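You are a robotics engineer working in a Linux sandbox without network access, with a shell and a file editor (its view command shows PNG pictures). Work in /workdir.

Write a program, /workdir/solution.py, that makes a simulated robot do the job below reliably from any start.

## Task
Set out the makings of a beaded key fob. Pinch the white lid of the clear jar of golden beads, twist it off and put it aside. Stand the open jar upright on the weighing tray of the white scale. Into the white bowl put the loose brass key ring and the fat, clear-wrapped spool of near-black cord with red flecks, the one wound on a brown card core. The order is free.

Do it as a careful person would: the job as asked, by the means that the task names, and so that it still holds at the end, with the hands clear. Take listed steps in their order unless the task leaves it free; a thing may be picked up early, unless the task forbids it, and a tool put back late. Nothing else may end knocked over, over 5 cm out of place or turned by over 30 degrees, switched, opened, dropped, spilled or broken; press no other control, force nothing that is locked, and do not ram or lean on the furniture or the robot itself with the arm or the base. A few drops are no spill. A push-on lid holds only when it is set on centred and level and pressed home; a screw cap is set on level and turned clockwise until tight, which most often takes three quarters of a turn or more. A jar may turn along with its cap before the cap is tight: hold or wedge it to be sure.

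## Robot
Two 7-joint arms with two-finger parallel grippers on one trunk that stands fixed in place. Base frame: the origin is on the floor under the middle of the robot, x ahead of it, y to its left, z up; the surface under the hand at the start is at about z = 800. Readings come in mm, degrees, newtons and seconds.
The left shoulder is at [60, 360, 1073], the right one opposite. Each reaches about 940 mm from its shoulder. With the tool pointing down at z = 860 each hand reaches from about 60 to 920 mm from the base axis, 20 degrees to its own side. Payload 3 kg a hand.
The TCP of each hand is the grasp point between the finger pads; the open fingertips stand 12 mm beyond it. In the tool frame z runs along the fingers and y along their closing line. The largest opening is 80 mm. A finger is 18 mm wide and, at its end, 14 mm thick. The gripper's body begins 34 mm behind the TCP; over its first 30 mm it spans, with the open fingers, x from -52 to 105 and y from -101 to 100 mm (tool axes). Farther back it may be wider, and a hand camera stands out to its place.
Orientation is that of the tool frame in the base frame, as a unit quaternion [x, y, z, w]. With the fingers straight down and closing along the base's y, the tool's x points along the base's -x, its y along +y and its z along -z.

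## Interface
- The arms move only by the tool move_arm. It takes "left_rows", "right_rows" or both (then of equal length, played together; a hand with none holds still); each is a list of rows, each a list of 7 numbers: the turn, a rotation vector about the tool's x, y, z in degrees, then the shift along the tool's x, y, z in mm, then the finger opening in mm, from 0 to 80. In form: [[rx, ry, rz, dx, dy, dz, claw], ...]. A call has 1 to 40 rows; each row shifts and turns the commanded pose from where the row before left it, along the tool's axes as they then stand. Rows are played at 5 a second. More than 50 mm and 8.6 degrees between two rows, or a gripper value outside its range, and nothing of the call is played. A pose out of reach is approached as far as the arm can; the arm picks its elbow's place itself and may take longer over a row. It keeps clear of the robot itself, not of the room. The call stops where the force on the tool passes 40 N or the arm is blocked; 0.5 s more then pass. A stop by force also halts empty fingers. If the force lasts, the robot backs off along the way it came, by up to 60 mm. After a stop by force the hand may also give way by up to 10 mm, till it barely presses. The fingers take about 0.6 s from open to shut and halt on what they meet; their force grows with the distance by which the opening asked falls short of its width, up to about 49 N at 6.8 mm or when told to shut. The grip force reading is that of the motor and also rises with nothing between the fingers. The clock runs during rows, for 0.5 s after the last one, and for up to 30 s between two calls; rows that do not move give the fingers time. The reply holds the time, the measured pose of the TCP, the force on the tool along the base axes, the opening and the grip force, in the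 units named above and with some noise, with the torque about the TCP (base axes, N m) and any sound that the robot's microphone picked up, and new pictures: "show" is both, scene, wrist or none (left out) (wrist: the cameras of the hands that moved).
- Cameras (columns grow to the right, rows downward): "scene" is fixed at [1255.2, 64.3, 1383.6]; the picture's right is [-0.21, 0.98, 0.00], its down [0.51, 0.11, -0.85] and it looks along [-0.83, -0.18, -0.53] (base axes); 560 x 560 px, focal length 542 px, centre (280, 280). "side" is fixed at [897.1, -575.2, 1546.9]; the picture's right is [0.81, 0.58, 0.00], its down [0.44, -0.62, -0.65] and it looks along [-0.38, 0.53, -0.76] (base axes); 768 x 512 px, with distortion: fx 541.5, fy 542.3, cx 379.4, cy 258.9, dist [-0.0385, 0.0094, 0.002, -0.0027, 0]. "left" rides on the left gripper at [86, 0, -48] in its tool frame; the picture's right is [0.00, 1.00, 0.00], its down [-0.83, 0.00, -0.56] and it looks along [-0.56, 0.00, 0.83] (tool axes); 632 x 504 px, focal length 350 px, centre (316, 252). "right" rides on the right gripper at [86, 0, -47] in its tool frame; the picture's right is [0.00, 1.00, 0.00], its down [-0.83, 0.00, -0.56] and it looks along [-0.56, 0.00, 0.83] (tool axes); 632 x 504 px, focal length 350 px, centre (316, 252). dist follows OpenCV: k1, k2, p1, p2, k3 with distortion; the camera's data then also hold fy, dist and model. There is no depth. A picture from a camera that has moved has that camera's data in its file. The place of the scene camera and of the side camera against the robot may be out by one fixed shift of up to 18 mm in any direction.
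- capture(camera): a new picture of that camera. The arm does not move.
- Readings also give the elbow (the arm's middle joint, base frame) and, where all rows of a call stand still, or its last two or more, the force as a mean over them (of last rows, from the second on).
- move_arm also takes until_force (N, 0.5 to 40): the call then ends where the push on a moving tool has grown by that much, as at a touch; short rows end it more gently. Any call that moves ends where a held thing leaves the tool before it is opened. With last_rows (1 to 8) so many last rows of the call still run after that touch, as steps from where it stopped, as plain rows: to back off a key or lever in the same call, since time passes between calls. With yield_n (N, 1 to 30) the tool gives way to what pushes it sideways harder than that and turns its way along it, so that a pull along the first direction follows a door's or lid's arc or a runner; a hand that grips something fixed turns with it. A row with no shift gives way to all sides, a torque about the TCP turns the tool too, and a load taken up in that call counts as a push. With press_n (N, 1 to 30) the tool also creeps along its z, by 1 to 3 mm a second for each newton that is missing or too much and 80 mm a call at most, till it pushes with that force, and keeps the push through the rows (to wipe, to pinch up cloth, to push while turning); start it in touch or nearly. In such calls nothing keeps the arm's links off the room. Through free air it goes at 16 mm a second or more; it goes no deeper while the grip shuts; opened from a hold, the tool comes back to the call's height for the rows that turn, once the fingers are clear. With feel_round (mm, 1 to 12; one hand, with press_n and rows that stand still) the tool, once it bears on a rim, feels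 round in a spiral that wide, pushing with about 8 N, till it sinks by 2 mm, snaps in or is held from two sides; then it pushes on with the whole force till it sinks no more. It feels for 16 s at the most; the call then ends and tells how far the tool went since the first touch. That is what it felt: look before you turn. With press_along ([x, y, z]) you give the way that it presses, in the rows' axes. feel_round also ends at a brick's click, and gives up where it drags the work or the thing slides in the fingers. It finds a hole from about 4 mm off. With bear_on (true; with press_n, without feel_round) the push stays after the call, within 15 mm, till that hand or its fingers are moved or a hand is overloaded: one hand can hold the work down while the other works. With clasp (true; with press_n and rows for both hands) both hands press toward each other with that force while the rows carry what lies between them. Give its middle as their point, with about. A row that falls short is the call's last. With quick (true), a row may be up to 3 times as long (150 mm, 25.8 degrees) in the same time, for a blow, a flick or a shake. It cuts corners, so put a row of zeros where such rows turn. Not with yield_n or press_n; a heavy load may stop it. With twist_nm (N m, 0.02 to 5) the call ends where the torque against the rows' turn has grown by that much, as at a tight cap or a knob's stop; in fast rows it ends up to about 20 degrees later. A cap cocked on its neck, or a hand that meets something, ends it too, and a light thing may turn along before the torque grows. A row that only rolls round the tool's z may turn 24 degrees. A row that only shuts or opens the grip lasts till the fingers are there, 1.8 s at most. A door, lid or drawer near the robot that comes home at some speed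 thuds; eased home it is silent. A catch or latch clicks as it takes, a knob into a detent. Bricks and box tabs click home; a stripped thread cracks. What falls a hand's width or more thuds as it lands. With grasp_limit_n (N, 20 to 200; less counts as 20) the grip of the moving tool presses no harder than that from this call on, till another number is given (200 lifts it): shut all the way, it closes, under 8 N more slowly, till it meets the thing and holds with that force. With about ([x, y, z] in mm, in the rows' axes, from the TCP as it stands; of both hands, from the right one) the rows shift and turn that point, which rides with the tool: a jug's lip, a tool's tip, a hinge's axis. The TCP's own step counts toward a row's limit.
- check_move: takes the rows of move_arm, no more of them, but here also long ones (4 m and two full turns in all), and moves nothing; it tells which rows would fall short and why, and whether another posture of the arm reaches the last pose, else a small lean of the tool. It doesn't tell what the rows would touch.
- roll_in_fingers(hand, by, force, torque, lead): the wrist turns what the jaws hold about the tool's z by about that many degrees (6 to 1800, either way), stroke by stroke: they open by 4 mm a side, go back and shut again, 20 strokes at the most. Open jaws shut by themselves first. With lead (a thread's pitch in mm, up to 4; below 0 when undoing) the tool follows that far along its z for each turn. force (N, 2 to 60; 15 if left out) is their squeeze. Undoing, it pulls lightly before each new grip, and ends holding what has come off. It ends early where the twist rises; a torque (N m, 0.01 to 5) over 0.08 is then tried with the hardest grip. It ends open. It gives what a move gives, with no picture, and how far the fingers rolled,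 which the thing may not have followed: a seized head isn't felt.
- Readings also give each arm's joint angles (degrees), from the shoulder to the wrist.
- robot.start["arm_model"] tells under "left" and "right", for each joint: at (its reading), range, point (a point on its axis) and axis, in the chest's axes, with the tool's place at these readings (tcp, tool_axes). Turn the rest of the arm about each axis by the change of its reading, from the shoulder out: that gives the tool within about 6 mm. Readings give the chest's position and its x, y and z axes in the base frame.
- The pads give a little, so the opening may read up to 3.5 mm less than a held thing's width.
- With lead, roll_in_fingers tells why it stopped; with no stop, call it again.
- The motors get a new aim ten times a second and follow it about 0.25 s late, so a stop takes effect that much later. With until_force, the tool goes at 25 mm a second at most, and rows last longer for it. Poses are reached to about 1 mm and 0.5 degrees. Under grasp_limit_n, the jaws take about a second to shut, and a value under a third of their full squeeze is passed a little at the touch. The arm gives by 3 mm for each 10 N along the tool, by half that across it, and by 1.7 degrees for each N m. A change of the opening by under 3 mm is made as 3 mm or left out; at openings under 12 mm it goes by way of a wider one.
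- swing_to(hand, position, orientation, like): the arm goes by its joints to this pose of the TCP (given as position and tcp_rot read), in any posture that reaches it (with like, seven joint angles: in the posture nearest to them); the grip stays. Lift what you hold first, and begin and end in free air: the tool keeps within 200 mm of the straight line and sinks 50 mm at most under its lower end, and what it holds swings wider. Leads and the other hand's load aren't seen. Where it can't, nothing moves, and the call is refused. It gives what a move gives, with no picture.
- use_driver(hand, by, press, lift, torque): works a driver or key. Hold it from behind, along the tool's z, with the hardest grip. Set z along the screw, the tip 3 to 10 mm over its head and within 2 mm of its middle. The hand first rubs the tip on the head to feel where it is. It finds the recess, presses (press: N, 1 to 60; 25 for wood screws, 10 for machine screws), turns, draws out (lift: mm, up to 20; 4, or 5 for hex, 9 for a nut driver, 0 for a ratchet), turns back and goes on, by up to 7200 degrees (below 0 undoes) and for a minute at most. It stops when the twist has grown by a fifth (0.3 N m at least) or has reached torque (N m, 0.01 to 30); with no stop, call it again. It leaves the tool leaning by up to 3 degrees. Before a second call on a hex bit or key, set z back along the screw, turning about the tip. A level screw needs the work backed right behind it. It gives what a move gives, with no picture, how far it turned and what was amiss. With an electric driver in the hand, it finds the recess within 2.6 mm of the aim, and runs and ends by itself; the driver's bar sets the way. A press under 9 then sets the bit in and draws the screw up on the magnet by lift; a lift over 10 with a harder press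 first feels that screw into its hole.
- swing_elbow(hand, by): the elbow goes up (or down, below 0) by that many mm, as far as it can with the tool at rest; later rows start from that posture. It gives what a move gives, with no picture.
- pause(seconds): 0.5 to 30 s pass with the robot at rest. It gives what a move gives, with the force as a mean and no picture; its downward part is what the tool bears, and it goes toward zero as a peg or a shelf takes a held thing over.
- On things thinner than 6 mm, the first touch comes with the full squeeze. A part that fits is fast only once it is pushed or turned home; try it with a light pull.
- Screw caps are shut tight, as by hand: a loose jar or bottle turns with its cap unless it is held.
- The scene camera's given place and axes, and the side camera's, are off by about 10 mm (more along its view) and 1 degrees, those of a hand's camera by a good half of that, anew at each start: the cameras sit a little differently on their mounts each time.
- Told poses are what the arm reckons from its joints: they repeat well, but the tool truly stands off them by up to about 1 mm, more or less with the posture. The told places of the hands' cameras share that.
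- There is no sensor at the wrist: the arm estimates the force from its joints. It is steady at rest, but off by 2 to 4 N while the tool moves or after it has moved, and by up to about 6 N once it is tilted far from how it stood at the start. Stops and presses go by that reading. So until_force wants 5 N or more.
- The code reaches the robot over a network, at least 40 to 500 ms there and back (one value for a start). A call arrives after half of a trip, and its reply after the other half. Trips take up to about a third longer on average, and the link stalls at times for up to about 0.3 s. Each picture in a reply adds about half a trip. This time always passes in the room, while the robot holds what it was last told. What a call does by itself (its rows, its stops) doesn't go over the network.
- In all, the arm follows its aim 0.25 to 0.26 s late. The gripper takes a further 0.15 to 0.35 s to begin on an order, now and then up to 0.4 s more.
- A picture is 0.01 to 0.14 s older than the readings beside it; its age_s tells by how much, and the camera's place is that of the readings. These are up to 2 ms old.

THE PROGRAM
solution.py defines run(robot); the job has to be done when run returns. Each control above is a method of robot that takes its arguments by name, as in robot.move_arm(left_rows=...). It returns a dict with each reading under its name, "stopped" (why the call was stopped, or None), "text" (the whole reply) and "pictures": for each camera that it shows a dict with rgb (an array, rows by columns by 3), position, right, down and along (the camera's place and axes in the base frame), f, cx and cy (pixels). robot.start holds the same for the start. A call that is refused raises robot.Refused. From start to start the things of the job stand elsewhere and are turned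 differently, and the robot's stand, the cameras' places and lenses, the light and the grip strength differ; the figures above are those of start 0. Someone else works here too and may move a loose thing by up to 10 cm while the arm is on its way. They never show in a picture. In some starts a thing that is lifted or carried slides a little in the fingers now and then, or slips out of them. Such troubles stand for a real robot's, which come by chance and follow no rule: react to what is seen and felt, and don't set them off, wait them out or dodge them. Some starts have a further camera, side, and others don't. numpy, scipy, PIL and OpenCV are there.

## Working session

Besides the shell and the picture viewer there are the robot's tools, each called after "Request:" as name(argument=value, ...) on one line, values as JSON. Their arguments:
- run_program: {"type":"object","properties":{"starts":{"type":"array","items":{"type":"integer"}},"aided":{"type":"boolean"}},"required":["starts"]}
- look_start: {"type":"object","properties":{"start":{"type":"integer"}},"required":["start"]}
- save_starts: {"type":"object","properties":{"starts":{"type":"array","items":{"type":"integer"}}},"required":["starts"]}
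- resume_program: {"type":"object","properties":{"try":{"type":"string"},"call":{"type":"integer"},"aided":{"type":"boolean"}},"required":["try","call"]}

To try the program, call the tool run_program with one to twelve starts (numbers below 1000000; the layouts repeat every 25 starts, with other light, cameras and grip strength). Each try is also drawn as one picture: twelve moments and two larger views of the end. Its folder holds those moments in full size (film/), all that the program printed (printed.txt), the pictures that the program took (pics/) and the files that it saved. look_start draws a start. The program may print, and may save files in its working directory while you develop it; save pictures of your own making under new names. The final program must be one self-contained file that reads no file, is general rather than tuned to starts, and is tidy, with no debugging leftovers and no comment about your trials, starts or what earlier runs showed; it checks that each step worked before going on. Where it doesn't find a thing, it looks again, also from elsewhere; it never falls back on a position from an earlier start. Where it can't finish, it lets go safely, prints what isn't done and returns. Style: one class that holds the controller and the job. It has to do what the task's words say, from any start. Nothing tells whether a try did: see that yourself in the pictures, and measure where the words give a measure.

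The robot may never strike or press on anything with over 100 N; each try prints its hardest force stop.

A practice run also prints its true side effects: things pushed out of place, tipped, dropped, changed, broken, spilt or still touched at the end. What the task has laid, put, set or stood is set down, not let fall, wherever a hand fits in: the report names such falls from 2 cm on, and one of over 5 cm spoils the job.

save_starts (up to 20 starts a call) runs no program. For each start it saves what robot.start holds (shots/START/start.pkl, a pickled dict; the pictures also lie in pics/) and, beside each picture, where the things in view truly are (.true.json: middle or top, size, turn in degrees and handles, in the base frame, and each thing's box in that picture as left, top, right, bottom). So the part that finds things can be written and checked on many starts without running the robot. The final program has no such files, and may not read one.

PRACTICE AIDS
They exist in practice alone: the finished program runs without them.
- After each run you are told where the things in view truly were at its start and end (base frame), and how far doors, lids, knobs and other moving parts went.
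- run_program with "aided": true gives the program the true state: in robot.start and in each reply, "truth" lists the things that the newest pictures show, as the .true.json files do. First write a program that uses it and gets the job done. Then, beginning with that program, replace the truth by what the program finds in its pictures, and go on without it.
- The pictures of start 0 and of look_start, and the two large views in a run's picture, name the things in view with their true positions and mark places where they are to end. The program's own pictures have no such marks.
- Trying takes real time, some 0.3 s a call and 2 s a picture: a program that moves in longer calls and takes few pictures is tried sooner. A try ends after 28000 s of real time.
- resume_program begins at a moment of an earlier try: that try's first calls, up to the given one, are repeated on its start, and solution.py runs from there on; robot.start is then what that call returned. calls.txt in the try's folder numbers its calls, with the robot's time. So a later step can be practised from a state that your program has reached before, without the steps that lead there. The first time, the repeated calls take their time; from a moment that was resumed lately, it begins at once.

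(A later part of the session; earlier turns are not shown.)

View /tmp/a.png

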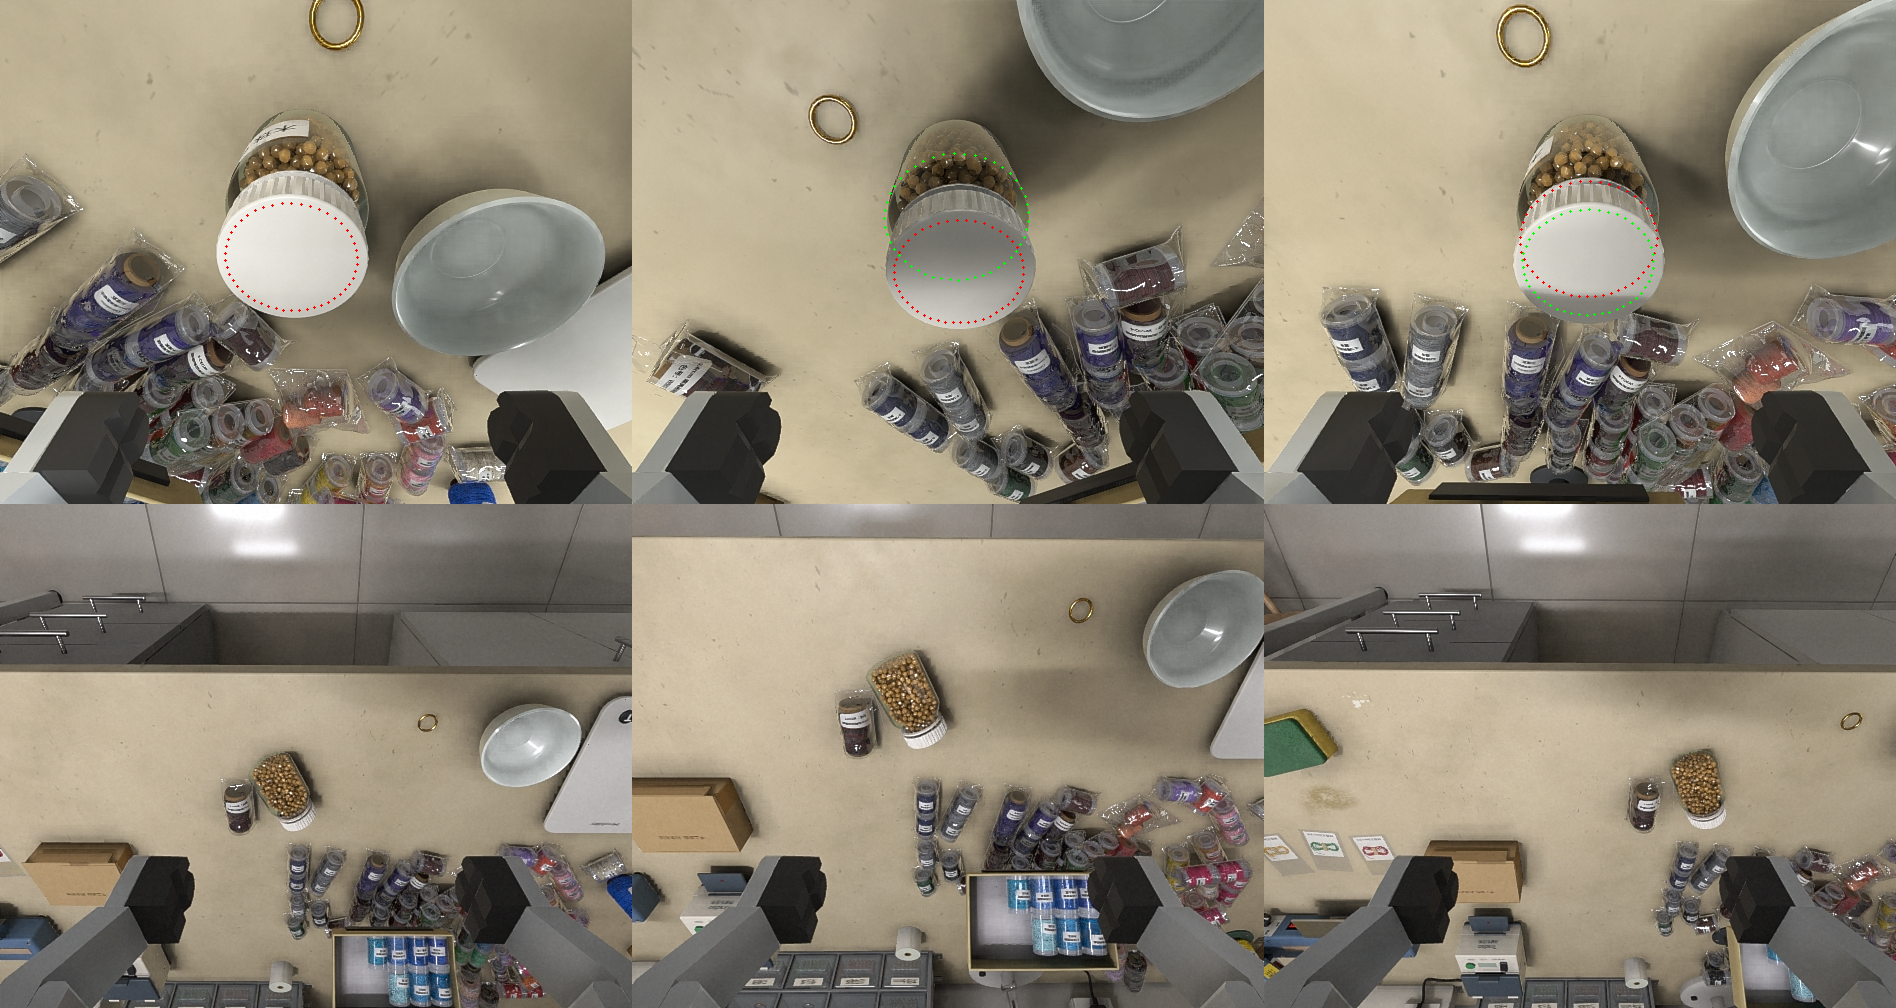

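```bash
cd /workdir; wc -l dev/core.py; sed -n 1,270p dev/core.py
```

```text
781 dev/core.py
"""Set out the makings of a beaded key fob, guided by the two hand cameras.

Lengths are in mm, angles in degrees, places in the robot's base frame.
"""
from itertools import product
from types import SimpleNamespace

import cv2
import numpy as np
from scipy.spatial.transform import Rotation

LEFT, RIGHT = 'left', 'right'
SHOULDER = {LEFT: np.array([60.0, 360.0]), RIGHT: np.array([60.0, -360.0])}
REACH = 780.0                           # from the shoulder, with the fingers pointing down
FINGERTIP = 12.0                        # beyond the TCP
HOVER = 60.0                            # of the TCP over what a close look measures

BENCH = 800.0
AREA = (420.0, 880.0, -620.0, 500.0)    # the bench within reach: x from, x to, y from, y to
PAN = BENCH + 18
BOWL_RIM, BOWL_FLOOR = BENCH + 46, BENCH + 7
LID_TOP, NECK_BAND = 96.0, 77.0         # over the jar's base
LID_GRIP, BODY_GRIP = 92.5, 66.0
LID_HEIGHT = 15.0
SPOOL_RADIUS, SPOOL_LENGTH = 18.0, 68.0
SPOOL_AIM = 8.0                         # from the middle of a lying spool's slanted outline toward the camera
WIDTH = {'closed jar': 49.5, 'lid': 49.5, 'open jar': 58.5, 'ring': 24.0, 'spool': 36.5}

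CARRY = BOWL_RIM + 12                   # underside of a load on its way
TRANSIT = BENCH + 130                   # an empty hand passes over the jar
OVERVIEW = BENCH + 330
PARK = {LEFT: (440.0, 460.0), RIGHT: (440.0, -480.0)}
LOOKOUTS = {LEFT: ((520, 230), (520, 30), (520, -150), (650, 230), (520, 400)),
            RIGHT: ((520, -230), (520, -20), (520, -430), (650, -230), (650, -30), (430, -130))}
WIDE, CLOSE = 2.0, 1.0                  # grid steps of a look over the bench and of a look at one place
BURNT_OUT = np.log(245)                 # lightness at which a picture loses its colour
ATTEMPTS = 6


class KeyFobJob:
    """Controller for the two arms, finders for the things, and the steps of the job."""

    def __init__(self, robot):
        self.robot = robot
        self.now = robot.start
        self.claw = {LEFT: 80.0, RIGHT: 80.0}
        self.load = {LEFT: None, RIGHT: None}
        self.offset = {}
        self.tint = {}
        self.views = {}
        self.seen = {}
        self.mistakes = []
        self.bench = None
        self.twists_left = 0
        self.lid_loosened = self.lid_laid = self.ring_laid = False

    # ------------------------------------------------------------------ arms

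    def pose(self, hand):
        return np.array(self.now[hand + '_position'], float), Rotation.from_quat(self.now[hand + '_tcp_rot'])

    @staticmethod
    def down(yaw):
        return Rotation.from_euler('z', yaw, degrees=True) * Rotation.from_quat([0, 1, 0, 0])

    def facing(self, hand, xy, yaw):
        """Fingers down, leaning outward only as far as the reach demands."""
        out = xy - SHOULDER[hand]
        far = np.linalg.norm(out)
        lean = np.radians(np.clip((far - REACH) / 4, 0, 25))
        return Rotation.from_rotvec(np.array([out[1], -out[0], 0]) / far * lean) * self.down(yaw)

    def play(self, hand, rows, **options):
        """Play rows and tell whether they were cut short. Losing a load is an error."""
        for first in range(0, len(rows), 40):
            part = [[*map(float, row), self.claw[hand]] for row in rows[first:first + 40]]
            self.now = self.robot.move_arm(**{hand + '_rows': part}, **options)
            self.views.clear()
            load = self.load[hand]
            if load and self.now[hand + '_opening'] < WIDTH[load.name] - 8:
                self.load[hand] = None
                self.seen[load.name].xy = self.pose(hand)[0][:2]
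                raise RuntimeError(f'the {load.name} slipped out of the fingers')
            if self.now['stopped']:
                return True
        return False

    def rows_through(self, hand, stops):
        """Rows along straight lines through stops of (position, orientation, mm per row)."""
        position, facing = self.pose(hand)
        rows = []
        for goal, turned, step in stops:
            shift, spin = np.subtract(goal, position), (facing.inv() * turned).as_rotvec()
            swing = 6 if self.load[hand] else 8
            count = int(max(np.linalg.norm(shift) / step, np.degrees(np.linalg.norm(spin)) / swing)) + 1
            for i in range(count):
                axes = facing * Rotation.from_rotvec(spin * i / count)
                rows.append([*np.degrees(spin / count), *axes.inv().apply(shift / count)])
            position, facing = goal, turned
        return rows

    def move(self, hand, goal, facing, via=(), step=45):
        """Go to a pose, by way of other poses if given, and make sure of having arrived."""
        step = min(step, 25) if self.load[hand] else step
        for _ in range(3):
            position, turned = self.pose(hand)
            if np.linalg.norm(position - goal) < 3 and (turned.inv() * facing).magnitude() < 0.03:
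                return
            if self.play(hand, self.rows_through(hand, [(*stop, step) for stop in (*via, (goal, facing))])):
                raise RuntimeError(f'the {hand} hand was stopped on its way')
            via = ()
        if np.linalg.norm(self.pose(hand)[0] - goal) > 6:
            raise RuntimeError(f'the {hand} hand does not reach {np.round(goal)}')

    def rise(self, hand, z):
        position, facing = self.pose(hand)
        self.move(hand, [*position[:2], max(z, position[2])], facing)

    def travel(self, hand, xy, z, yaw):
        """Go to a place over the bench: up, across and down. A load stays as low as it can."""
        position, turned = self.pose(hand)
        facing = self.facing(hand, xy, yaw)
        via = []
        if np.linalg.norm(position[:2] - xy) > 25:
            level = min(z, position[2]) if self.load[hand] else TRANSIT
            if position[2] < level - 3:
                via.append(([*position[:2], level], turned))
            if z < level - 3:
                via.append(([*xy, level], facing))
        self.move(hand, [*xy, z], facing, via)

    def park(self, hand):
        self.claw[hand] = 80.0
        self.travel(hand, np.array(PARK[hand]), OVERVIEW, 0)

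    def lower(self, hand, xy, level, facing, beyond=0.0):
        """Lower the hand to a level, or a little beyond it, ending at a touch. Give the height reached."""
        self.move(hand, [*xy, self.pose(hand)[0][2]], facing)
        for _ in range(2):
            slow_from = min(self.pose(hand)[0][2], level + 8)
            stops = [([*xy, slow_from], facing, 5), ([*xy, level - beyond], facing, 1.2 if beyond else 4)]
            touched = self.play(hand, self.rows_through(hand, stops), until_force=6)
            if not touched or self.pose(hand)[0][2] < level + 4:
                break
        return self.pose(hand)[0][2]

    def fingers(self, hand, opening):
        self.claw[hand] = float(np.clip(opening, 0, 80))
        self.play(hand, [[0] * 6] * 2)

    def grip(self, hand, name):
        """Shut the fingers and check by the width that they hold the thing."""
        self.fingers(hand, 0)
        width = self.now[hand + '_opening']
        if abs(width - WIDTH[name]) > 4:
            raise RuntimeError(f'the fingers closed to {width:.0f} mm, which is not the {name}')
        position, facing = self.pose(hand)
        self.load[hand] = SimpleNamespace(name=name, origin=position, facing=facing)

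    def release(self, hand, opening):
        self.load[hand] = None
        self.fingers(hand, opening)

    def stand(self, hand, xy, level, yaw):
        """Set the load down at the expected level, let go of it and draw the hand up."""
        name = self.load[hand].name
        reached = self.lower(hand, xy, level, self.facing(hand, xy, yaw), beyond=10)
        if not level - 7 < reached < level + 14:
            raise RuntimeError(f'the {name} came to rest {reached - level:.0f} mm off the expected level')
        self.release(hand, WIDTH[name] + 22)
        self.seen[name].xy = xy
        self.rise(hand, reached + HOVER)

    def clear_hands(self):
        """Put whatever is held back where it came from, then clear the hands."""
        for hand in (LEFT, RIGHT):
            for _ in range(2):
                try:
                    load = self.load[hand]
                    if load:
                        over = max(self.pose(hand)[0][2], load.origin[2] + HOVER)
                        self.rise(hand, over)
                        self.move(hand, [*load.origin[:2], over], load.facing)
                        self.lower(hand, load.origin[:2], load.origin[2], load.facing, beyond=10)
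                        self.seen[load.name].xy = load.origin[:2]
                    self.release(hand, self.now[hand + '_opening'] + 20)
                    self.rise(hand, TRANSIT + 30)
                    self.park(hand)
                    break
                except (RuntimeError, self.robot.Refused) as trouble:
                    print(f'While clearing the {hand} hand: {trouble}.')

    # -------------------------------------------------------------- pictures

    def look(self, hand):
        """A picture from the hand's camera; a new one if anything has moved since the last."""
        if hand not in self.views:
            picture = self.robot.capture(camera=hand)['pictures'][hand]
            self.views[hand] = self.study(hand, picture, self.pose(hand)[1])
        return self.views[hand]

    def study(self, hand, picture, facing):
        """Turn a picture into maps of blueness and redness against the bench, and of lightness."""
        log = np.log(cv2.GaussianBlur(picture['rgb'].astype(np.float32), (0, 0), 0.7) + 4)
        maps = np.dstack([log[..., 2] - log[..., :2].mean(2), log[..., 0] - log[..., 1], log.mean(2)])
        eye = np.asarray(picture['position'], float) + facing.apply([*self.offset.get(hand, (0, 0)), 0])
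        view = SimpleNamespace(picture=picture, maps=maps, eye=eye, last_row=int(picture['cy'] + 0.286 * picture['f']))
        plan = self.plan(view, BENCH, AREA, 4.0)
        colours = np.stack([plan.blue[plan.seen], plan.red[plan.seen]], 1)
        tint = self.tint.get(hand)
        if tint is None:
            middle = plan.seen & (np.abs(plan.xy[..., 0] - 665) < 95)
            tint = np.array([np.percentile(plan.blue[middle], 35), np.median(plan.red[middle])])
        for _ in range(4):
            near = np.abs(colours - tint).max(1) < 0.07
            if near.sum() > 300:
                tint = np.median(colours[near], 0)
        self.tint.setdefault(hand, tint)
        maps[..., :2] -= tint
        return view

    @staticmethod
    def project(view, points):
        picture, ray = view.picture, np.asarray(points, float) - view.eye
        depth = np.maximum(ray @ picture['along'], 1e-3)
        pixels = [picture['cx'] + picture['f'] * (ray @ picture['right']) / depth,
                  picture['cy'] + picture['f'] * (ray @ picture['down']) / depth]
        return np.clip(np.stack(pixels, -1), -2000, 2000).astype(np.float32)

    def sample(self, view, points):
        """The maps' values at a grid of points. The rows that show the fingers count as unseen."""
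        u, v = np.moveaxis(self.project(view, points), -1, 0).copy()
        blue, red, light = np.moveaxis(cv2.remap(view.maps, u, v, cv2.INTER_LINEAR, None, cv2.BORDER_REPLICATE), -1, 0)
        seen = (u >= 0) & (u <= view.maps.shape[1] - 1) & (v >= 0) & (v <= view.last_row)
        return SimpleNamespace(blue=blue, red=red, light=light, seen=seen, xy=points[..., :2])

    def plan(self, view, z, box, step, pad=0):
        """The picture as it falls on a level plane."""
        x, y = np.mgrid[box[0] - pad:box[1] + pad:step, box[2] - pad:box[3] + pad:step]
        return self.sample(view, np.dstack([x, y, np.full(x.shape, float(z))]))

    def rings(self, view, xy, z, radii):
        """The picture as it falls on level circles round a point."""
        spokes = np.outer(radii, np.exp(2j * np.pi * np.arange(48) / 48))
        return self.sample(view, np.dstack([xy[0] + spokes.real, xy[1] + spokes.imag, np.full(spokes.shape, float(z))]))

    def column(self, view, xy, low, high, radius):
        """The pixels that an upright cylinder covers."""
        rim = radius * np.exp(2j * np.pi * np.arange(24) / 24)
        points = [(xy[0] + p.real, xy[1] + p.imag, z) for p in rim for z in (low, high)]
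        mask = np.zeros(view.maps.shape[:2], np.uint8)
        cv2.fillConvexPoly(mask, cv2.convexHull(np.round(self.project(view, points)).astype(np.int32)), 1)
        mask[view.last_row:] = 0
        return mask > 0

    @staticmethod
    def around(xy, half):
        return xy[0] - half, xy[0] + half, xy[1] - half, xy[1] + half

    @staticmethod
    def share(flags, where):
        return float(flags[where].mean()) if where.any() else 0.0

    @staticmethod
    def contrast(layer):
        return cv2.morphologyEx(layer.copy(), cv2.MORPH_GRADIENT, np.ones((3, 3)))

    @staticmethod
    def foreign(plan):
        """How far the colour is from the bench's; over 1 is something else."""
```

```bash
cd /workdir; sed -n 270,530p dev/core.py
```

```text
        """How far the colour is from the bench's; over 1 is something else."""
        return np.hypot(plan.blue / 0.10, plan.red / 0.06)

    @staticmethod
    def peaks(score, margin, spacing, least):
        """The highest local maxima of a score map, away from its margin."""
        top = (score >= cv2.dilate(score, np.ones((spacing | 1, spacing | 1)))) & (score > least)
        cells = np.argwhere(top[margin:-margin, margin:-margin]) + margin
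        return sorted(map(tuple, cells), key=lambda cell: -score[cell])[:40]

    def circles(self, view, z, smallest, largest, box, step, least):
        """Centres of level circles at height z, clearest first, found by edges that face one point."""
        margin = int(largest / step) + 3
        plan = self.plan(view, z, box, step, margin * step)
        edges = 0
        for layer, weight in ((plan.blue, 1.5), (plan.red, 1.5), (plan.light, 1.0)):
            layer = cv2.GaussianBlur(layer * weight, (0, 0), 1.0)
            edges = edges + (cv2.Sobel(layer, -1, 0, 1) + 1j * cv2.Sobel(layer, -1, 1, 0)) ** 2 / 64
        size = np.abs(edges) + 1e-9
        edges = edges / (size + 0.04 * np.sqrt(size)) * plan.seen
        i, j = np.mgrid[-margin:margin + 1, -margin:margin + 1]
        score = np.zeros(edges.shape, np.float32)
        for radius in np.arange(smallest, largest + 0.1, step):
            band = np.exp(-0.5 * ((np.hypot(i, j) - radius / step) / 0.6) ** 2)
            kernel = band / band.sum() * np.exp(2j * np.arctan2(j, i))
            fit = sum(cv2.filter2D(np.float32(part(edges)), -1, np.float32(part(kernel))) for part in (np.real, np.imag))
            score = np.maximum(score, fit)
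        for i, j in self.peaks(score, margin, int(0.6 * smallest / step), least):
            weight = np.maximum(score[i - 1:i + 2, j - 1:j + 2] - 0.8 * score[i, j], 0)
            yield np.tensordot(weight, plan.xy[i - 1:i + 2, j - 1:j + 2]) / weight.sum()

    # --------------------------------------------------------------- finders
    # Each yields likely sightings, best first: the place xy, the height z to hover over and a yaw for the hand.

    def white_disc(self, view, xy, z):
        face = self.rings(view, xy, z, [5, 11, 17])
        white = self.share((face.blue > 0.03) & (np.abs(face.red + 0.04) < 0.1) | (face.light > BURNT_OUT), face.seen)
        return white > 0.55 and np.std(face.blue[face.seen]) < 0.06

    def yaw_clear_of(self, xy, name, within):
        """The yaw that keeps the hand's long side square to the way to a near neighbour."""
        way = self.seen[name].xy - xy if name in self.seen else np.array([within, 0])
        return float(np.clip(np.degrees(np.arctan2(way[1], way[0])), -100, 135)) if np.linalg.norm(way) < within else 0.0

    def on_scale(self, xy):
        return 'scale' in self.seen and np.linalg.norm(xy - self.seen['scale'].xy) < 75

    def find_closed_jar(self, view, box, step):
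        top = BENCH + LID_TOP
        for xy in self.circles(view, top, 22, 27, box, step, 0.4 if step == CLOSE else 0.5):
            body = self.column(view, xy, BENCH + 4, BENCH + 58, 25) & ~self.column(view, xy, top - 21, top, 27)
            if self.white_disc(view, xy, top) and (step == CLOSE or self.share(view.maps[..., 0] < -0.1, body) > 0.1):
                yield SimpleNamespace(xy=xy, z=top, yaw=0.0)

    def find_lid(self, view, box, step):
        top = BENCH + LID_HEIGHT
        for xy in self.circles(view, top, 22, 27, box, step, 0.55):
            beyond = self.rings(view, xy, top, [36])
            if self.white_disc(view, xy, top) and self.share(self.foreign(beyond) < 1.2, beyond.seen) > 0.4:
                yield SimpleNamespace(xy=xy, z=top, yaw=self.yaw_clear_of(xy, 'open jar', 150))

    def find_open_jar(self, view, box, step):
        for base in (PAN, BENCH):
            z = base + NECK_BAND
            for xy in self.circles(view, z, 21, 28, box, step, 0.45):
                band, inside = self.rings(view, xy, z, [22.5, 24, 25.5]), self.rings(view, xy, z, [6, 12, 17])
                if (self.on_scale(xy) == (base == PAN) and (base == PAN or not self.white_disc(view, xy, z))
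                        and self.share(band.blue.max(0) > 0.06, band.seen[1]) > 0.38
                        and self.share(inside.blue < -0.12, inside.seen) < 0.88
                        and self.share(view.maps[..., 0] < -0.12, self.column(view, xy, base + 4, base + 58, 25)) > 0.15):
                    yield SimpleNamespace(xy=xy, z=z, yaw=-20.0)

    def find_bowl(self, view, box, step):
        for xy in self.circles(view, BOWL_RIM, 50, 58, box, step, 0.16 if step == CLOSE else 0.45):
            wall = self.rings(view, xy, BOWL_RIM, [42, 48])
            if self.share((wall.blue > 0.06) & (wall.red < -0.02), wall.seen) > 0.35:
                yield SimpleNamespace(xy=xy, z=BOWL_RIM, yaw=self.yaw_clear_of(xy, 'open jar', 155))

    def find_ring(self, view, box, step):
        z, margin = BENCH + 2, int(20 / step)
        plan = self.plan(view, z, box, step, margin * step)
        r = np.hypot(*np.mgrid[-margin:margin + 1, -margin:margin + 1]) * step
        wire, rest = np.abs(r - 11) < 2, (r < 6) | ((r > 16) & (r < 20))
        score = cv2.filter2D(np.clip(-plan.blue, -0.3, 0.5) * plan.seen, -1, wire / wire.sum() - rest / rest.sum())
        for cell in self.peaks(score, margin, margin, 0.04):
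            xy = plan.xy[cell]
            metal, hole, beyond = (self.rings(view, xy, z, radii) for radii in ([9.5, 11, 12.5], [2, 5], [18]))
            blue, red = np.median(hole.blue), np.median(hole.red)
            plain = (np.abs(beyond.blue - blue) < 0.08) & (np.abs(beyond.red - red) < 0.06)
            empty = np.std(hole.light) < 0.15 and np.median(hole.light) > np.median(beyond.light) - 0.3
            gold = blue - np.median(metal.blue.min(0))
            if (abs(blue) < 0.12 and abs(red) < 0.06 and metal.seen.mean() > 0.9 and plain.mean() > 0.6
                    and gold > (0.06 if empty else 0.35)):
                yield SimpleNamespace(xy=xy, z=z, yaw=self.yaw_clear_of(xy, 'bowl', 170))

    def find_spool(self, view, box, step):
        """The fat spool of near-black cord on a brown core. Less is asked of one near where it was last."""
        def near_last(spool):
            return 'spool' in self.seen and np.linalg.norm(spool.xy - self.seen['spool'].xy) < 110

        yield from filter(near_last, self.standing_spools(view, box, step))
        lying = sorted(self.lying_spools(view, box, step), key=lambda spool: -spool.merit)
        yield from (spool for spool in lying if spool.merit > (1.2 if near_last(spool) else 1.65))

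    def standing_spools(self, view, box, step):
        """Brown rings round a dark hole."""
        top = BENCH + SPOOL_LENGTH
        for xy in self.circles(view, top, 11, 17, box, step, 0.35):
            hole, core, beyond = (self.rings(view, xy, top, radii) for radii in ([3, 6, 8], [11.5, 13, 14.5], [28]))
            red = np.median(hole.red)
            if (core.seen.all() and np.median(hole.light) < np.median(beyond.light) - 0.5 and red < 0.035
                    and np.mean(core.red.max(0) > max(red + 0.04, 0.05)) > 0.6):
                yield SimpleNamespace(xy=xy, z=top, yaw=0.0, upright=True)

    def lying_spools(self, view, box, step):
        """Bars of the spool's size, rated by their cord, their core and the bare bench round them."""
        margin = int(76 / step)
        plan = self.plan(view, BENCH + SPOOL_RADIUS, box, step, margin * step)
        odd = np.clip(self.foreign(plan) - 0.5, 0, 1)
        bare = np.float32((odd < 0.2) & plan.seen)
        lit, weight = (cv2.GaussianBlur(layer, (0, 0), 30 / step) for layer in (plan.light * bare, bare))
        dark = plan.light < lit / (weight + 1e-6) - 0.55
        cord = dark & (plan.blue > -0.05) & (plan.blue < 0.22) & (plan.red > -0.04)
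        core = (plan.blue < 0.03) & (plan.blue > -0.25) & (plan.red > 0.06)
        body = np.float32(np.maximum(odd, dark) * plan.seen)
        clear = cv2.erode(np.uint8(body < 0.4), np.ones((int(10 / step),) * 2)) * plan.seen
        x, y = np.mgrid[-margin:margin + 1, -margin:margin + 1] * step

        def bar(yaw, length, width):
            turned = (x + 1j * y) * np.exp(-1j * np.radians(yaw))
            return (np.abs(turned.real) <= length / 2) & (np.abs(turned.imag) <= width / 2)

        yaws = np.arange(-90, 90, 5 * step)
        fits = []
        for yaw in yaws:
            inside, border = bar(yaw, 66, 32), bar(yaw, 106, 62) & ~bar(yaw, 90, 44)
            fits.append(cv2.filter2D(body, -1, inside / inside.sum() - 0.6 * border / border.sum()))
        score = np.max(fits, 0)
        for i, j in self.peaks(score, margin, int(30 / step), 0.45):
            yaw = float(yaws[np.argmax([fit[i, j] for fit in fits])])
            cut, whole = np.s_[i - margin:i + margin + 1, j - margin:j + margin + 1], bar(yaw, 84, 32)
            cord_share, core_share = cord[cut][bar(yaw, 60, 28)].mean(), core[cut][whole].mean()
            room = clear[cut][np.abs(np.hypot(x, y) - 63) < 13].mean()
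            merit = score[i, j] + 0.7 * room + min(cord_share, 0.3) + 2 * min(core_share, 0.08)
            if cord_share > 0.15 and plan.seen[cut][whole].mean() > 0.8:
                middle = plan.xy[i, j] + self.down(yaw).apply([SPOOL_AIM, 0, 0])[:2]
                yield SimpleNamespace(xy=middle, z=BENCH + SPOOL_LENGTH, yaw=yaw, upright=False, merit=merit)

    def find_scale(self, view, box, step):
        """The middle of the weighing tray, which lies toward the end away from the display."""
        plan = self.plan(view, PAN, box, 3.0)
        white = np.uint8((plan.blue > 0.1) & (plan.red < 0.02) & plan.seen)
        white = cv2.morphologyEx(white, cv2.MORPH_CLOSE, np.ones((3, 3)))
        white = cv2.morphologyEx(white, cv2.MORPH_OPEN, cv2.getStructuringElement(cv2.MORPH_ELLIPSE, (15, 15)))
        for contour in cv2.findContours(white, cv2.RETR_EXTERNAL, cv2.CHAIN_APPROX_NONE)[0]:
            corners = cv2.boxPoints(cv2.minAreaRect(contour))[:, ::-1] * 3.0 + plan.xy[0, 0]
            short, long = sorted((corners[1] - corners[0], corners[2] - corners[1]), key=np.linalg.norm)
            width, length = np.linalg.norm(short), np.linalg.norm(long)
            if 150 < width < 190 and 195 < length < 240 and 9 * cv2.contourArea(contour) > 0.65 * width * length:
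                middle, axis = corners.mean(0), long / length
                ends = [np.median(self.rings(view, middle + way * 84 * axis, PAN, [3, 7]).red) for way in (1, -1)]
                away = np.sign(ends[0] - ends[1]) if abs(ends[0] - ends[1]) > 0.03 else 0
                yield SimpleNamespace(xy=middle + 18 * away * axis, z=PAN, yaw=0.0)

    # ------------------------------------------------------------- searching

    def spot(self, hand, name, near=None, within=30):
        """Look for a thing from where the hand is: all over the bench, or closely near a place."""
        finder = getattr(self, 'find_' + name.replace(' ', '_'))
        box, step = (AREA, WIDE) if near is None else (self.around(near, within), CLOSE)
        for thing in finder(self.look(hand), box, step):
            if sum(other == name and np.linalg.norm(thing.xy - xy) < 20 for other, xy in self.mistakes) < 2:
                self.seen[name] = thing
                return thing
        return None

    def search(self, hand, *names):
        """Look from one lookout after another until one of the things is found, and give its name."""
        lookouts = np.array(LOOKOUTS[hand], float)
        if names[0] in self.seen:
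            lookouts = sorted(lookouts, key=lambda xy: np.linalg.norm(xy + [100, 0] - self.seen[names[0]].xy))
        for xy in lookouts:
            self.travel(hand, xy, OVERVIEW, 0)
            for name in names:
                if self.spot(hand, name):
                    return name
        raise RuntimeError(f'the {names[0]} is not to be seen')

    def sight(self, hand, name, yaw=None):
        """Hover over a thing until a close look confirms its place. If it does not, search and look from another side."""
        if name not in self.seen:
            self.search(hand, name)
        for _ in range(7):
            thought = self.seen[name]
            aside = (0, 20, -20)[len(self.mistakes) % 3]
            self.travel(hand, thought.xy, thought.z + HOVER, (thought.yaw if yaw is None else yaw) + aside)
            thing = self.spot(hand, name, thought.xy)
            if not thing:
                self.mistakes.append((name, thought.xy))
                self.search(hand, name)
            elif np.linalg.norm(thing.xy - thought.xy) < 14:
                return thing
        raise RuntimeError(f'the place of the {name} could not be confirmed')

    def calibrate(self, hand, name):
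        """Find how the camera sits on its mount by looking at one thing with the wrist turned both ways."""
        if hand in self.offset:
            return
        places, axes = zip(*[(self.sight(hand, name, yaw).xy, self.pose(hand)[1].as_matrix()[:2, :2]) for yaw in (40, -40)])
        self.offset[hand] = np.linalg.solve(axes[0] - axes[1], places[1] - places[0])
        place = self.seen[name].xy = places[1] + axes[1] @ self.offset[hand]
        if np.linalg.norm(self.offset[hand]) > 18 or np.linalg.norm(self.sight(hand, name).xy - place) > 4:
            del self.offset[hand]
            raise RuntimeError(f'the looks at the {name} do not agree')

    def map_bench(self):
        """Note how much bare bench there is round every point on the right hand's side."""
        self.travel(RIGHT, np.array(LOOKOUTS[RIGHT][0], float), OVERVIEW, 0)
        self.bench = self.plan(self.look(RIGHT), BENCH, AREA, 3.0)
        steps = self.contrast(cv2.medianBlur(self.bench.light.copy(), 3))
        bare = (cv2.blur(self.foreign(self.bench), (2, 2)) < 1.1) & (steps < 0.2) & self.bench.seen
        self.bench.room = 3.0 * cv2.distanceTransform(np.uint8(bare), cv2.DIST_L2, 5)

    def distance_from(self, xy):
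        return np.linalg.norm(self.bench.xy - xy, axis=-1)

    def room_at(self, xy):
        return self.bench.room.flat[np.argmin(self.distance_from(xy))]

    def free_place(self, cost):
        """The place of least cost among those with room for a hand, within the right arm's reach."""
        cost = cost - np.minimum(self.bench.room, 80) + 5 * np.maximum(self.distance_from(SHOULDER[RIGHT]) - REACH + 40, 0)
        cost = np.where(self.bench.room > 40, cost, np.inf)
        if not np.isfinite(cost.min()):
            raise RuntimeError('no free place was found on the bench')
        return self.bench.xy[np.unravel_index(np.argmin(cost), cost.shape)]

    # --------------------------------------------------------------- the lid

    def lid_is_aside(self):
        return self.lid_laid and bool(self.search(RIGHT, 'lid'))

    def put_lid_aside(self):
        self.map_bench()
        jars = ('closed jar', 'open jar') if self.lid_loosened else ('closed jar',)
        lid_is_off = self.search(RIGHT, *jars) == 'open jar'
        for name in ('spool', 'bowl'):
            self.spot(RIGHT, name)
        if lid_is_off:
            lid = self.sight(RIGHT, 'lid')
            self.lower(RIGHT, lid.xy, BENCH + FINGERTIP + 1.5, self.facing(RIGHT, lid.xy, lid.yaw))
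            self.grip(RIGHT, 'lid')
            self.rise(RIGHT, CARRY + FINGERTIP)
        else:
            self.calibrate(RIGHT, 'closed jar')
            if not self.twists_left:
                self.loosen_lid()
            self.unscrew_lid()
        self.carry_lid(self.place_for_lid())
        self.lid_laid = True
```

```bash
cd /workdir; sed -n 530,800p dev/core.py; cat dev/wrap.py; cat dev/build.sh
```

```text
    def carry_lid(self, place):
        """Over the jar where the way leads by it, and low elsewhere."""
        position, facing = self.pose(RIGHT)
        low, high = CARRY + FINGERTIP, BENCH + LID_TOP + 22
        by_jar = [xy for xy in np.linspace(position[:2], place, 40) if np.linalg.norm(xy - self.seen['open jar'].xy) < 95]
        via = [([*by_jar[i], z], facing) for i, z in ((0, high), (-1, high), (-1, low)) if by_jar]
        self.move(RIGHT, [*place, low], self.down(0), via)
        self.stand(RIGHT, place, BENCH + FINGERTIP + 0.5, 0)

    def place_for_jar(self):
        """Where both hands reach it."""
        from_left = self.distance_from(SHOULDER[LEFT])
        return self.free_place(0.05 * from_left + np.maximum(from_left - REACH + 40, 0)
                               + np.maximum(self.bench.xy[..., 1] + 60, 0))

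    def place_for_lid(self):
        """Near the jar, but out of the way of the hands and of what they will carry."""
        jar = self.distance_from(self.seen['open jar'].xy)
        cost = 0.1 * jar + 2 * np.maximum(150 - jar, 0)
        for name, gap in (('bowl', 165), ('spool', 120)):
            if name in self.seen:
                cost += 2 * np.maximum(gap - self.distance_from(self.seen[name].xy), 0)
        if 'bowl' in self.seen and 'spool' in self.seen:
            way = np.linspace(self.seen['spool'].xy, self.seen['bowl'].xy, 12)
            cost += 0.5 * np.maximum(100 - np.min([self.distance_from(xy) for xy in way], 0), 0)
        return self.free_place(cost)

    def pinch_lid(self, yaw):
        self.claw[RIGHT] = 80.0
        xy = self.sight(RIGHT, 'closed jar').xy
        if self.lower(RIGHT, xy, BENCH + LID_GRIP, self.down(yaw)) > BENCH + LID_GRIP + 4:
            raise RuntimeError('a finger came down on the lid')
        self.grip(RIGHT, 'closed jar')
        return xy

    def loosen_lid(self):
        """Offer the jar to the left hand, break the lid loose, and stand the jar where both hands reach."""
        place = self.place_for_jar()
        self.pinch_lid(0)
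        self.rise(RIGHT, CARRY + LID_GRIP + 3)
        tilt = Rotation.from_euler('x', 40, degrees=True)
        side = tilt * Rotation.from_matrix([[0, 1, 0], [0, 0, -1], [-1, 0, 0]])
        body, way = np.array([*place, BENCH + 120]), side.apply([0, 0, 1])
        self.move(RIGHT, body + tilt.apply([0, 0, 67]), tilt * self.down(30))
        self.move(LEFT, body - 70 * way, side, [(body - 110 * way + [0, 0, 30], side)])
        try:
            self.move(LEFT, body - way, side, step=10)
            self.grip(LEFT, 'open jar')
            if self.play(RIGHT, [[0, 0, -6, 0, 0, -0.06]] * 20):
                raise RuntimeError('the lid did not turn')
            self.lid_loosened, self.twists_left = True, 2
        finally:
            self.release(LEFT, 80)
            self.move(LEFT, body - 110 * way, side)
            self.park(LEFT)
        self.move(RIGHT, [*place, BENCH + LID_GRIP + 30], self.down(0), [([*place, CARRY + LID_GRIP], self.down(40))])
        self.stand(RIGHT, place, BENCH + LID_GRIP + 1, 0)

    def unscrew_lid(self):
        """Turn the loosened lid off while pressing, so that the bench holds the jar still."""
        xy = self.pinch_lid(-110)
        self.twists_left -= 1
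        self.play(RIGHT, [[0] * 6] * 8 + [[0, 0, -8.4, 0, 0, 0]] * 30, press_n=25)
        facing = self.load[RIGHT].facing = self.pose(RIGHT)[1]
        self.move(RIGHT, [*xy, BENCH + LID_GRIP + 45], facing)
        if not self.spot(RIGHT, 'open jar', xy, 8):
            if self.lower(RIGHT, xy + [6, 0], BENCH + LID_GRIP + 4, facing) < BENCH + LID_GRIP + 6:
                raise RuntimeError('the lid has not come off')
            self.rise(RIGHT, BENCH + LID_GRIP + 45)
            self.seen['open jar'] = SimpleNamespace(xy=xy, z=BENCH + NECK_BAND, yaw=-20.0)
        self.load[RIGHT].name = 'lid'
        self.seen['lid'] = SimpleNamespace(xy=xy, z=BENCH + LID_HEIGHT, yaw=0.0)

    # --------------------------------------------------------------- the jar

    def jar_is_on_scale(self):
        self.park(RIGHT)
        self.search(LEFT, 'scale')
        jar = self.spot(LEFT, 'open jar', self.seen['scale'].xy, 50)
        return bool(jar) and np.linalg.norm(jar.xy - self.seen['scale'].xy) < 35

    def stand_jar_on_scale(self):
        self.spot(LEFT, 'bowl')
        if 'open jar' in self.seen and np.linalg.norm(self.seen['open jar'].xy - SHOULDER[LEFT]) > REACH:
            self.park(LEFT)
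            self.map_bench()
            self.carry_jar(RIGHT, self.place_for_jar(), BENCH)
            self.park(RIGHT)
        self.carry_jar(LEFT, self.seen['scale'].xy, PAN)

    def carry_jar(self, hand, place, surface):
        self.claw[hand] = 80.0
        self.calibrate(hand, 'open jar')
        jar = self.sight(hand, 'open jar')
        level = jar.z - NECK_BAND + BODY_GRIP
        if self.lower(hand, jar.xy, level, self.down(jar.yaw)) > level + 4:
            raise RuntimeError('a finger came down on the jar')
        self.grip(hand, 'open jar')
        self.rise(hand, CARRY + BODY_GRIP)
        *via, goal = [([*xy, CARRY + BODY_GRIP], self.facing(hand, xy, 0)) for xy in self.way_past_bowl(jar.xy, place)]
        self.move(hand, *goal, via)
        self.stand(hand, place, surface + BODY_GRIP, 0)

    def way_past_bowl(self, start, goal):
        """Points up to the goal that do not lead over the bowl. They pass it on the side of the bench's middle."""
        bowl = self.seen['bowl'].xy if 'bowl' in self.seen else np.full(2, np.inf)
        if np.linalg.norm(np.linspace(start, goal, 40) - bowl, axis=1).min() > 90:
            return [goal]
        aside, onward = 95 * np.sign(goal[0] - 28 - bowl[0]), 50 * np.sign(goal[1] - start[1])
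        return [bowl + [aside, -onward], bowl + [aside, onward], goal]

    # ---------------------------------------------------- the ring and spool

    def bowl_contents(self):
        """Whether the bowl shows the gold of the ring, and whether it is full of the spool's edges."""
        self.park(LEFT)
        self.claw[RIGHT] = 80.0
        xy = self.sight(RIGHT, 'bowl', 0).xy
        view = self.look(RIGHT)
        floor = self.rings(view, xy, BOWL_FLOOR + 3, np.arange(2, 30, 1.5))
        inside = self.plan(view, BOWL_RIM - 16, self.around(xy, 44), 1.0)
        edges = self.contrast(inside.light) > 0.15
        return (self.share(floor.blue < -0.1, floor.seen) > 0.015,
                self.share(edges, inside.seen & (np.linalg.norm(inside.xy - xy, axis=-1) < 44)) > 0.3)

    def ring_is_in_bowl(self):
        ring, spool = self.bowl_contents()
        self.ring_laid = self.ring_laid if spool else ring
        return self.ring_laid

    def put_ring_in_bowl(self):
        """Both fingertips have to reach the bench, so a hand that must lean does so about its closing line."""
        self.search(RIGHT, 'ring')
        self.claw[RIGHT] = 48.0
        ring = self.sight(RIGHT, 'ring')
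        xy, yaw, out = ring.xy, ring.yaw, ring.xy - SHOULDER[RIGHT]
        if np.linalg.norm(out) > REACH + 6:
            yaw = np.degrees(np.arctan2(out[1], out[0]))
            xy = self.sight(RIGHT, 'ring', yaw).xy + 4 * out / np.linalg.norm(out)
        if self.lower(RIGHT, xy, BENCH + FINGERTIP, self.facing(RIGHT, xy, yaw), beyond=7) > BENCH + FINGERTIP + 4:
            raise RuntimeError('the hand met something beside the ring')
        self.play(RIGHT, [[0, 0, 0, 0, 0, -0.8]])
        self.grip(RIGHT, 'ring')
        carry = BOWL_RIM + FINGERTIP + 6
        self.bring_to_bowl(carry)
        self.lay_in_bowl(carry, BOWL_FLOOR + FINGERTIP + 8, 0)
        self.ring_laid = True

    def spool_is_in_bowl(self):
        return self.bowl_contents()[1]

    def put_spool_in_bowl(self):
        self.search(RIGHT, 'spool')
        self.claw[RIGHT] = 80.0
        spool = self.sight(RIGHT, 'spool')
        if spool.upright:
            return self.tip_spool(spool.xy)
        level = BENCH + SPOOL_RADIUS + 2
        reached = self.lower(RIGHT, spool.xy, level, self.facing(RIGHT, spool.xy, spool.yaw))
        if reached > level + 9:
            raise RuntimeError('the hand met something beside the spool')
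        self.grip(RIGHT, 'spool')
        carry = CARRY + reached - BENCH
        self.bring_to_bowl(carry)
        position, facing = self.pose(RIGHT)
        if self.lower(RIGHT, position[:2], reached + 14, facing) > reached + 18:
            self.load[RIGHT].origin, self.load[RIGHT].facing = self.pose(RIGHT)
            raise RuntimeError('the spool has slid and hangs from the fingers')
        self.lay_in_bowl(carry, BOWL_RIM - 9 + reached - level, 12)

    def tip_spool(self, xy):
        """Lay a standing spool down toward free bench: take it with the hand leaning one way, and lean the other."""
        self.map_bench()
        ways = {yaw: self.down(yaw).apply([1, 0, 0])[:2] for yaw in range(-90, 121, 30)}
        yaw = max(ways, key=lambda yaw: min(self.room_at(xy + far * ways[yaw]) for far in (60, 110, 160)))
        before, after = (self.down(yaw) * Rotation.from_euler('y', lean, degrees=True) for lean in (35, -30))
        spool, level = self.sight(RIGHT, 'spool', yaw), BENCH + SPOOL_LENGTH - 6
        self.lower(RIGHT, spool.xy, level, before)
        self.grip(RIGHT, 'spool')
        self.rise(RIGHT, level + 8)
        spool.xy = spool.xy + 50 * ways[yaw]
        self.lower(RIGHT, spool.xy, level - 20, after, beyond=10)
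        self.release(RIGHT, 80)
        self.rise(RIGHT, level + HOVER)

    def bring_to_bowl(self, carry):
        """Carry the load to just short of the bowl."""
        self.rise(RIGHT, carry)
        bowl = self.seen['bowl']
        way = self.pose(RIGHT)[0][:2] - bowl.xy
        if np.linalg.norm(way) > 120:
            self.travel(RIGHT, bowl.xy + 120 * way / np.linalg.norm(way), carry, bowl.yaw)

    def lay_in_bowl(self, carry, level, beyond):
        """Pass the load over the rim, see that the bowl is still there, and lay the load on its bottom.

        A load that catches on the rim, as the flap of the spool's wrap can, is dipped in with one end first.
        """
        bowl = self.seen['bowl']
        over = [*bowl.xy, carry]
        self.rise(RIGHT, carry)
        self.move(RIGHT, over, self.facing(RIGHT, bowl.xy, bowl.yaw), step=15)
        if not self.spot(RIGHT, 'bowl', bowl.xy, 12):
            raise RuntimeError('the bowl is no longer in its place')
        for slack, (yaw, dip) in product((11, 22), ((bowl.yaw, 0), (-60, 30), (100, -30))):
            flat = self.facing(RIGHT, bowl.xy, yaw)
            self.move(RIGHT, over, flat)
            dipped = flat * Rotation.from_euler('y', dip, degrees=True)
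            if self.lower(RIGHT, bowl.xy, level, dipped, beyond) < level + slack:
                self.release(RIGHT, self.now[RIGHT + '_opening'] + 9)
                self.rise(RIGHT, BOWL_RIM + HOVER)
                return
            self.move(RIGHT, over, flat)
        raise RuntimeError('the load does not go down into the bowl')

    # --------------------------------------------------------------- the job

    def achieve(self, is_done, action):
        """Check, act and check again, clearing the hands after any trouble."""
        for attempt in range(ATTEMPTS + 1):
            self.mistakes.clear()
            try:
                if is_done():
                    return True
                if attempt < ATTEMPTS:
                    action()
            except (RuntimeError, self.robot.Refused) as trouble:
                print(f'Trouble: {trouble}.')
                self.clear_hands()
        return False

    def run(self):
        steps = {'the lid twisted off and put aside': (self.lid_is_aside, self.put_lid_aside),
                 'the open jar on the scale': (self.jar_is_on_scale, self.stand_jar_on_scale),
                 'the key ring in the bowl': (self.ring_is_in_bowl, self.put_ring_in_bowl),
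                 'the spool in the bowl': (self.spool_is_in_bowl, self.put_spool_in_bowl)}
        self.clear_hands()
        done = []
        for goal, step in steps.items():
            if self.achieve(*step):
                done.append(goal)
            elif 'open jar' not in self.seen or not self.on_scale(self.seen['open jar'].xy):
                break
        still_done = [goal for goal in done if self.achieve(*steps[goal])]
        self.clear_hands()
        for goal in steps:
            print('Done:' if goal in still_done else 'Not done:', goal)


def run(robot):
    KeyFobJob(robot).run()


# ---- development wrapper (logging only)
import pickle, builtins, time, traceback
_log = open('log.txt', 'a', buffering=1)
def _say(*a): _log.write(' '.join(str(x) for x in a) + '\n')
def print(*a):
    _say('PRINT', *a); builtins.print(*a)
class _Proxy:
    def __init__(s, robot): s.r = robot; s.start = robot.start; s.Refused = robot.Refused; s.n = 0; s.calls = 0; s.job = None
    def move_arm(s, **k):
        rep = s.r.move_arm(**k); s.calls += 1
        h = 'left' if 'left_rows' in k else 'right'
        e = (Rotation.from_quat(rep[h + '_tcp_rot']) * Rotation.from_quat([0, 1, 0, 0])).as_euler('xyz', degrees=True)
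        who = [f.name for f in traceback.extract_stack()[:-2]][-3:]
        _say('#%d %.1f' % (s.calls, rep['t']), h[0], '.'.join(who), len(k[h + '_rows']), rep[h + '_position'], np.round(e).astype(int).tolist(), 'F', rep[h + '_wrist_force'], 'o', rep[h + '_opening'], rep[h + '_grip_force'], (rep['stopped'] or '')[:90])
        return rep
    def capture(s, camera):
        rep = s.r.capture(camera=camera); s.calls += 1; s.n += 1
        p, R = s.job.pose(camera)
        pic = dict(rep['pictures'][camera]); pic['rgb'] = cv2.imencode('.png', pic['rgb'])[1]
        pickle.dump(dict(pic=pic, cam=camera, pose=(p, R.as_matrix()), offset=s.job.offset.get(camera), tint=s.job.tint.get(camera), seen=dict(s.job.seen), load=s.job.load[camera] and s.job.load[camera].name, truth=rep.get('truth')), open('view_%03d.pkl' % s.calls, 'wb'))
        _say('#%d look' % s.calls, camera[0])
        return rep
def _traced(name):
    f = getattr(KeyFobJob, name)
    def g(self, *a, **k):
        out = f(self, *a, **k)
        show = {q: (np.round(v, 2).tolist() if not isinstance(v, bool) else v) for q, v in vars(out).items()} if isinstance(out, SimpleNamespace) else out
        _say('     ', name, [x for x in a if isinstance(x, str)], '->', show, np.round(self.offset.get(a[0], 0), 1) if name == 'calibrate' else '')
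        return out
    setattr(KeyFobJob, name, g)
for _n in ('spot', 'calibrate', 'free_place', 'bowl_contents'): _traced(_n)
def run(robot):
    np.set_printoptions(suppress=True, precision=3)
    proxy = _Proxy(robot); job = proxy.job = KeyFobJob(proxy)
    globals().get('_main', KeyFobJob.run)(job)
cat /workdir/dev/core.py /workdir/dev/wrap.py $1 > /workdir/solution.py
```

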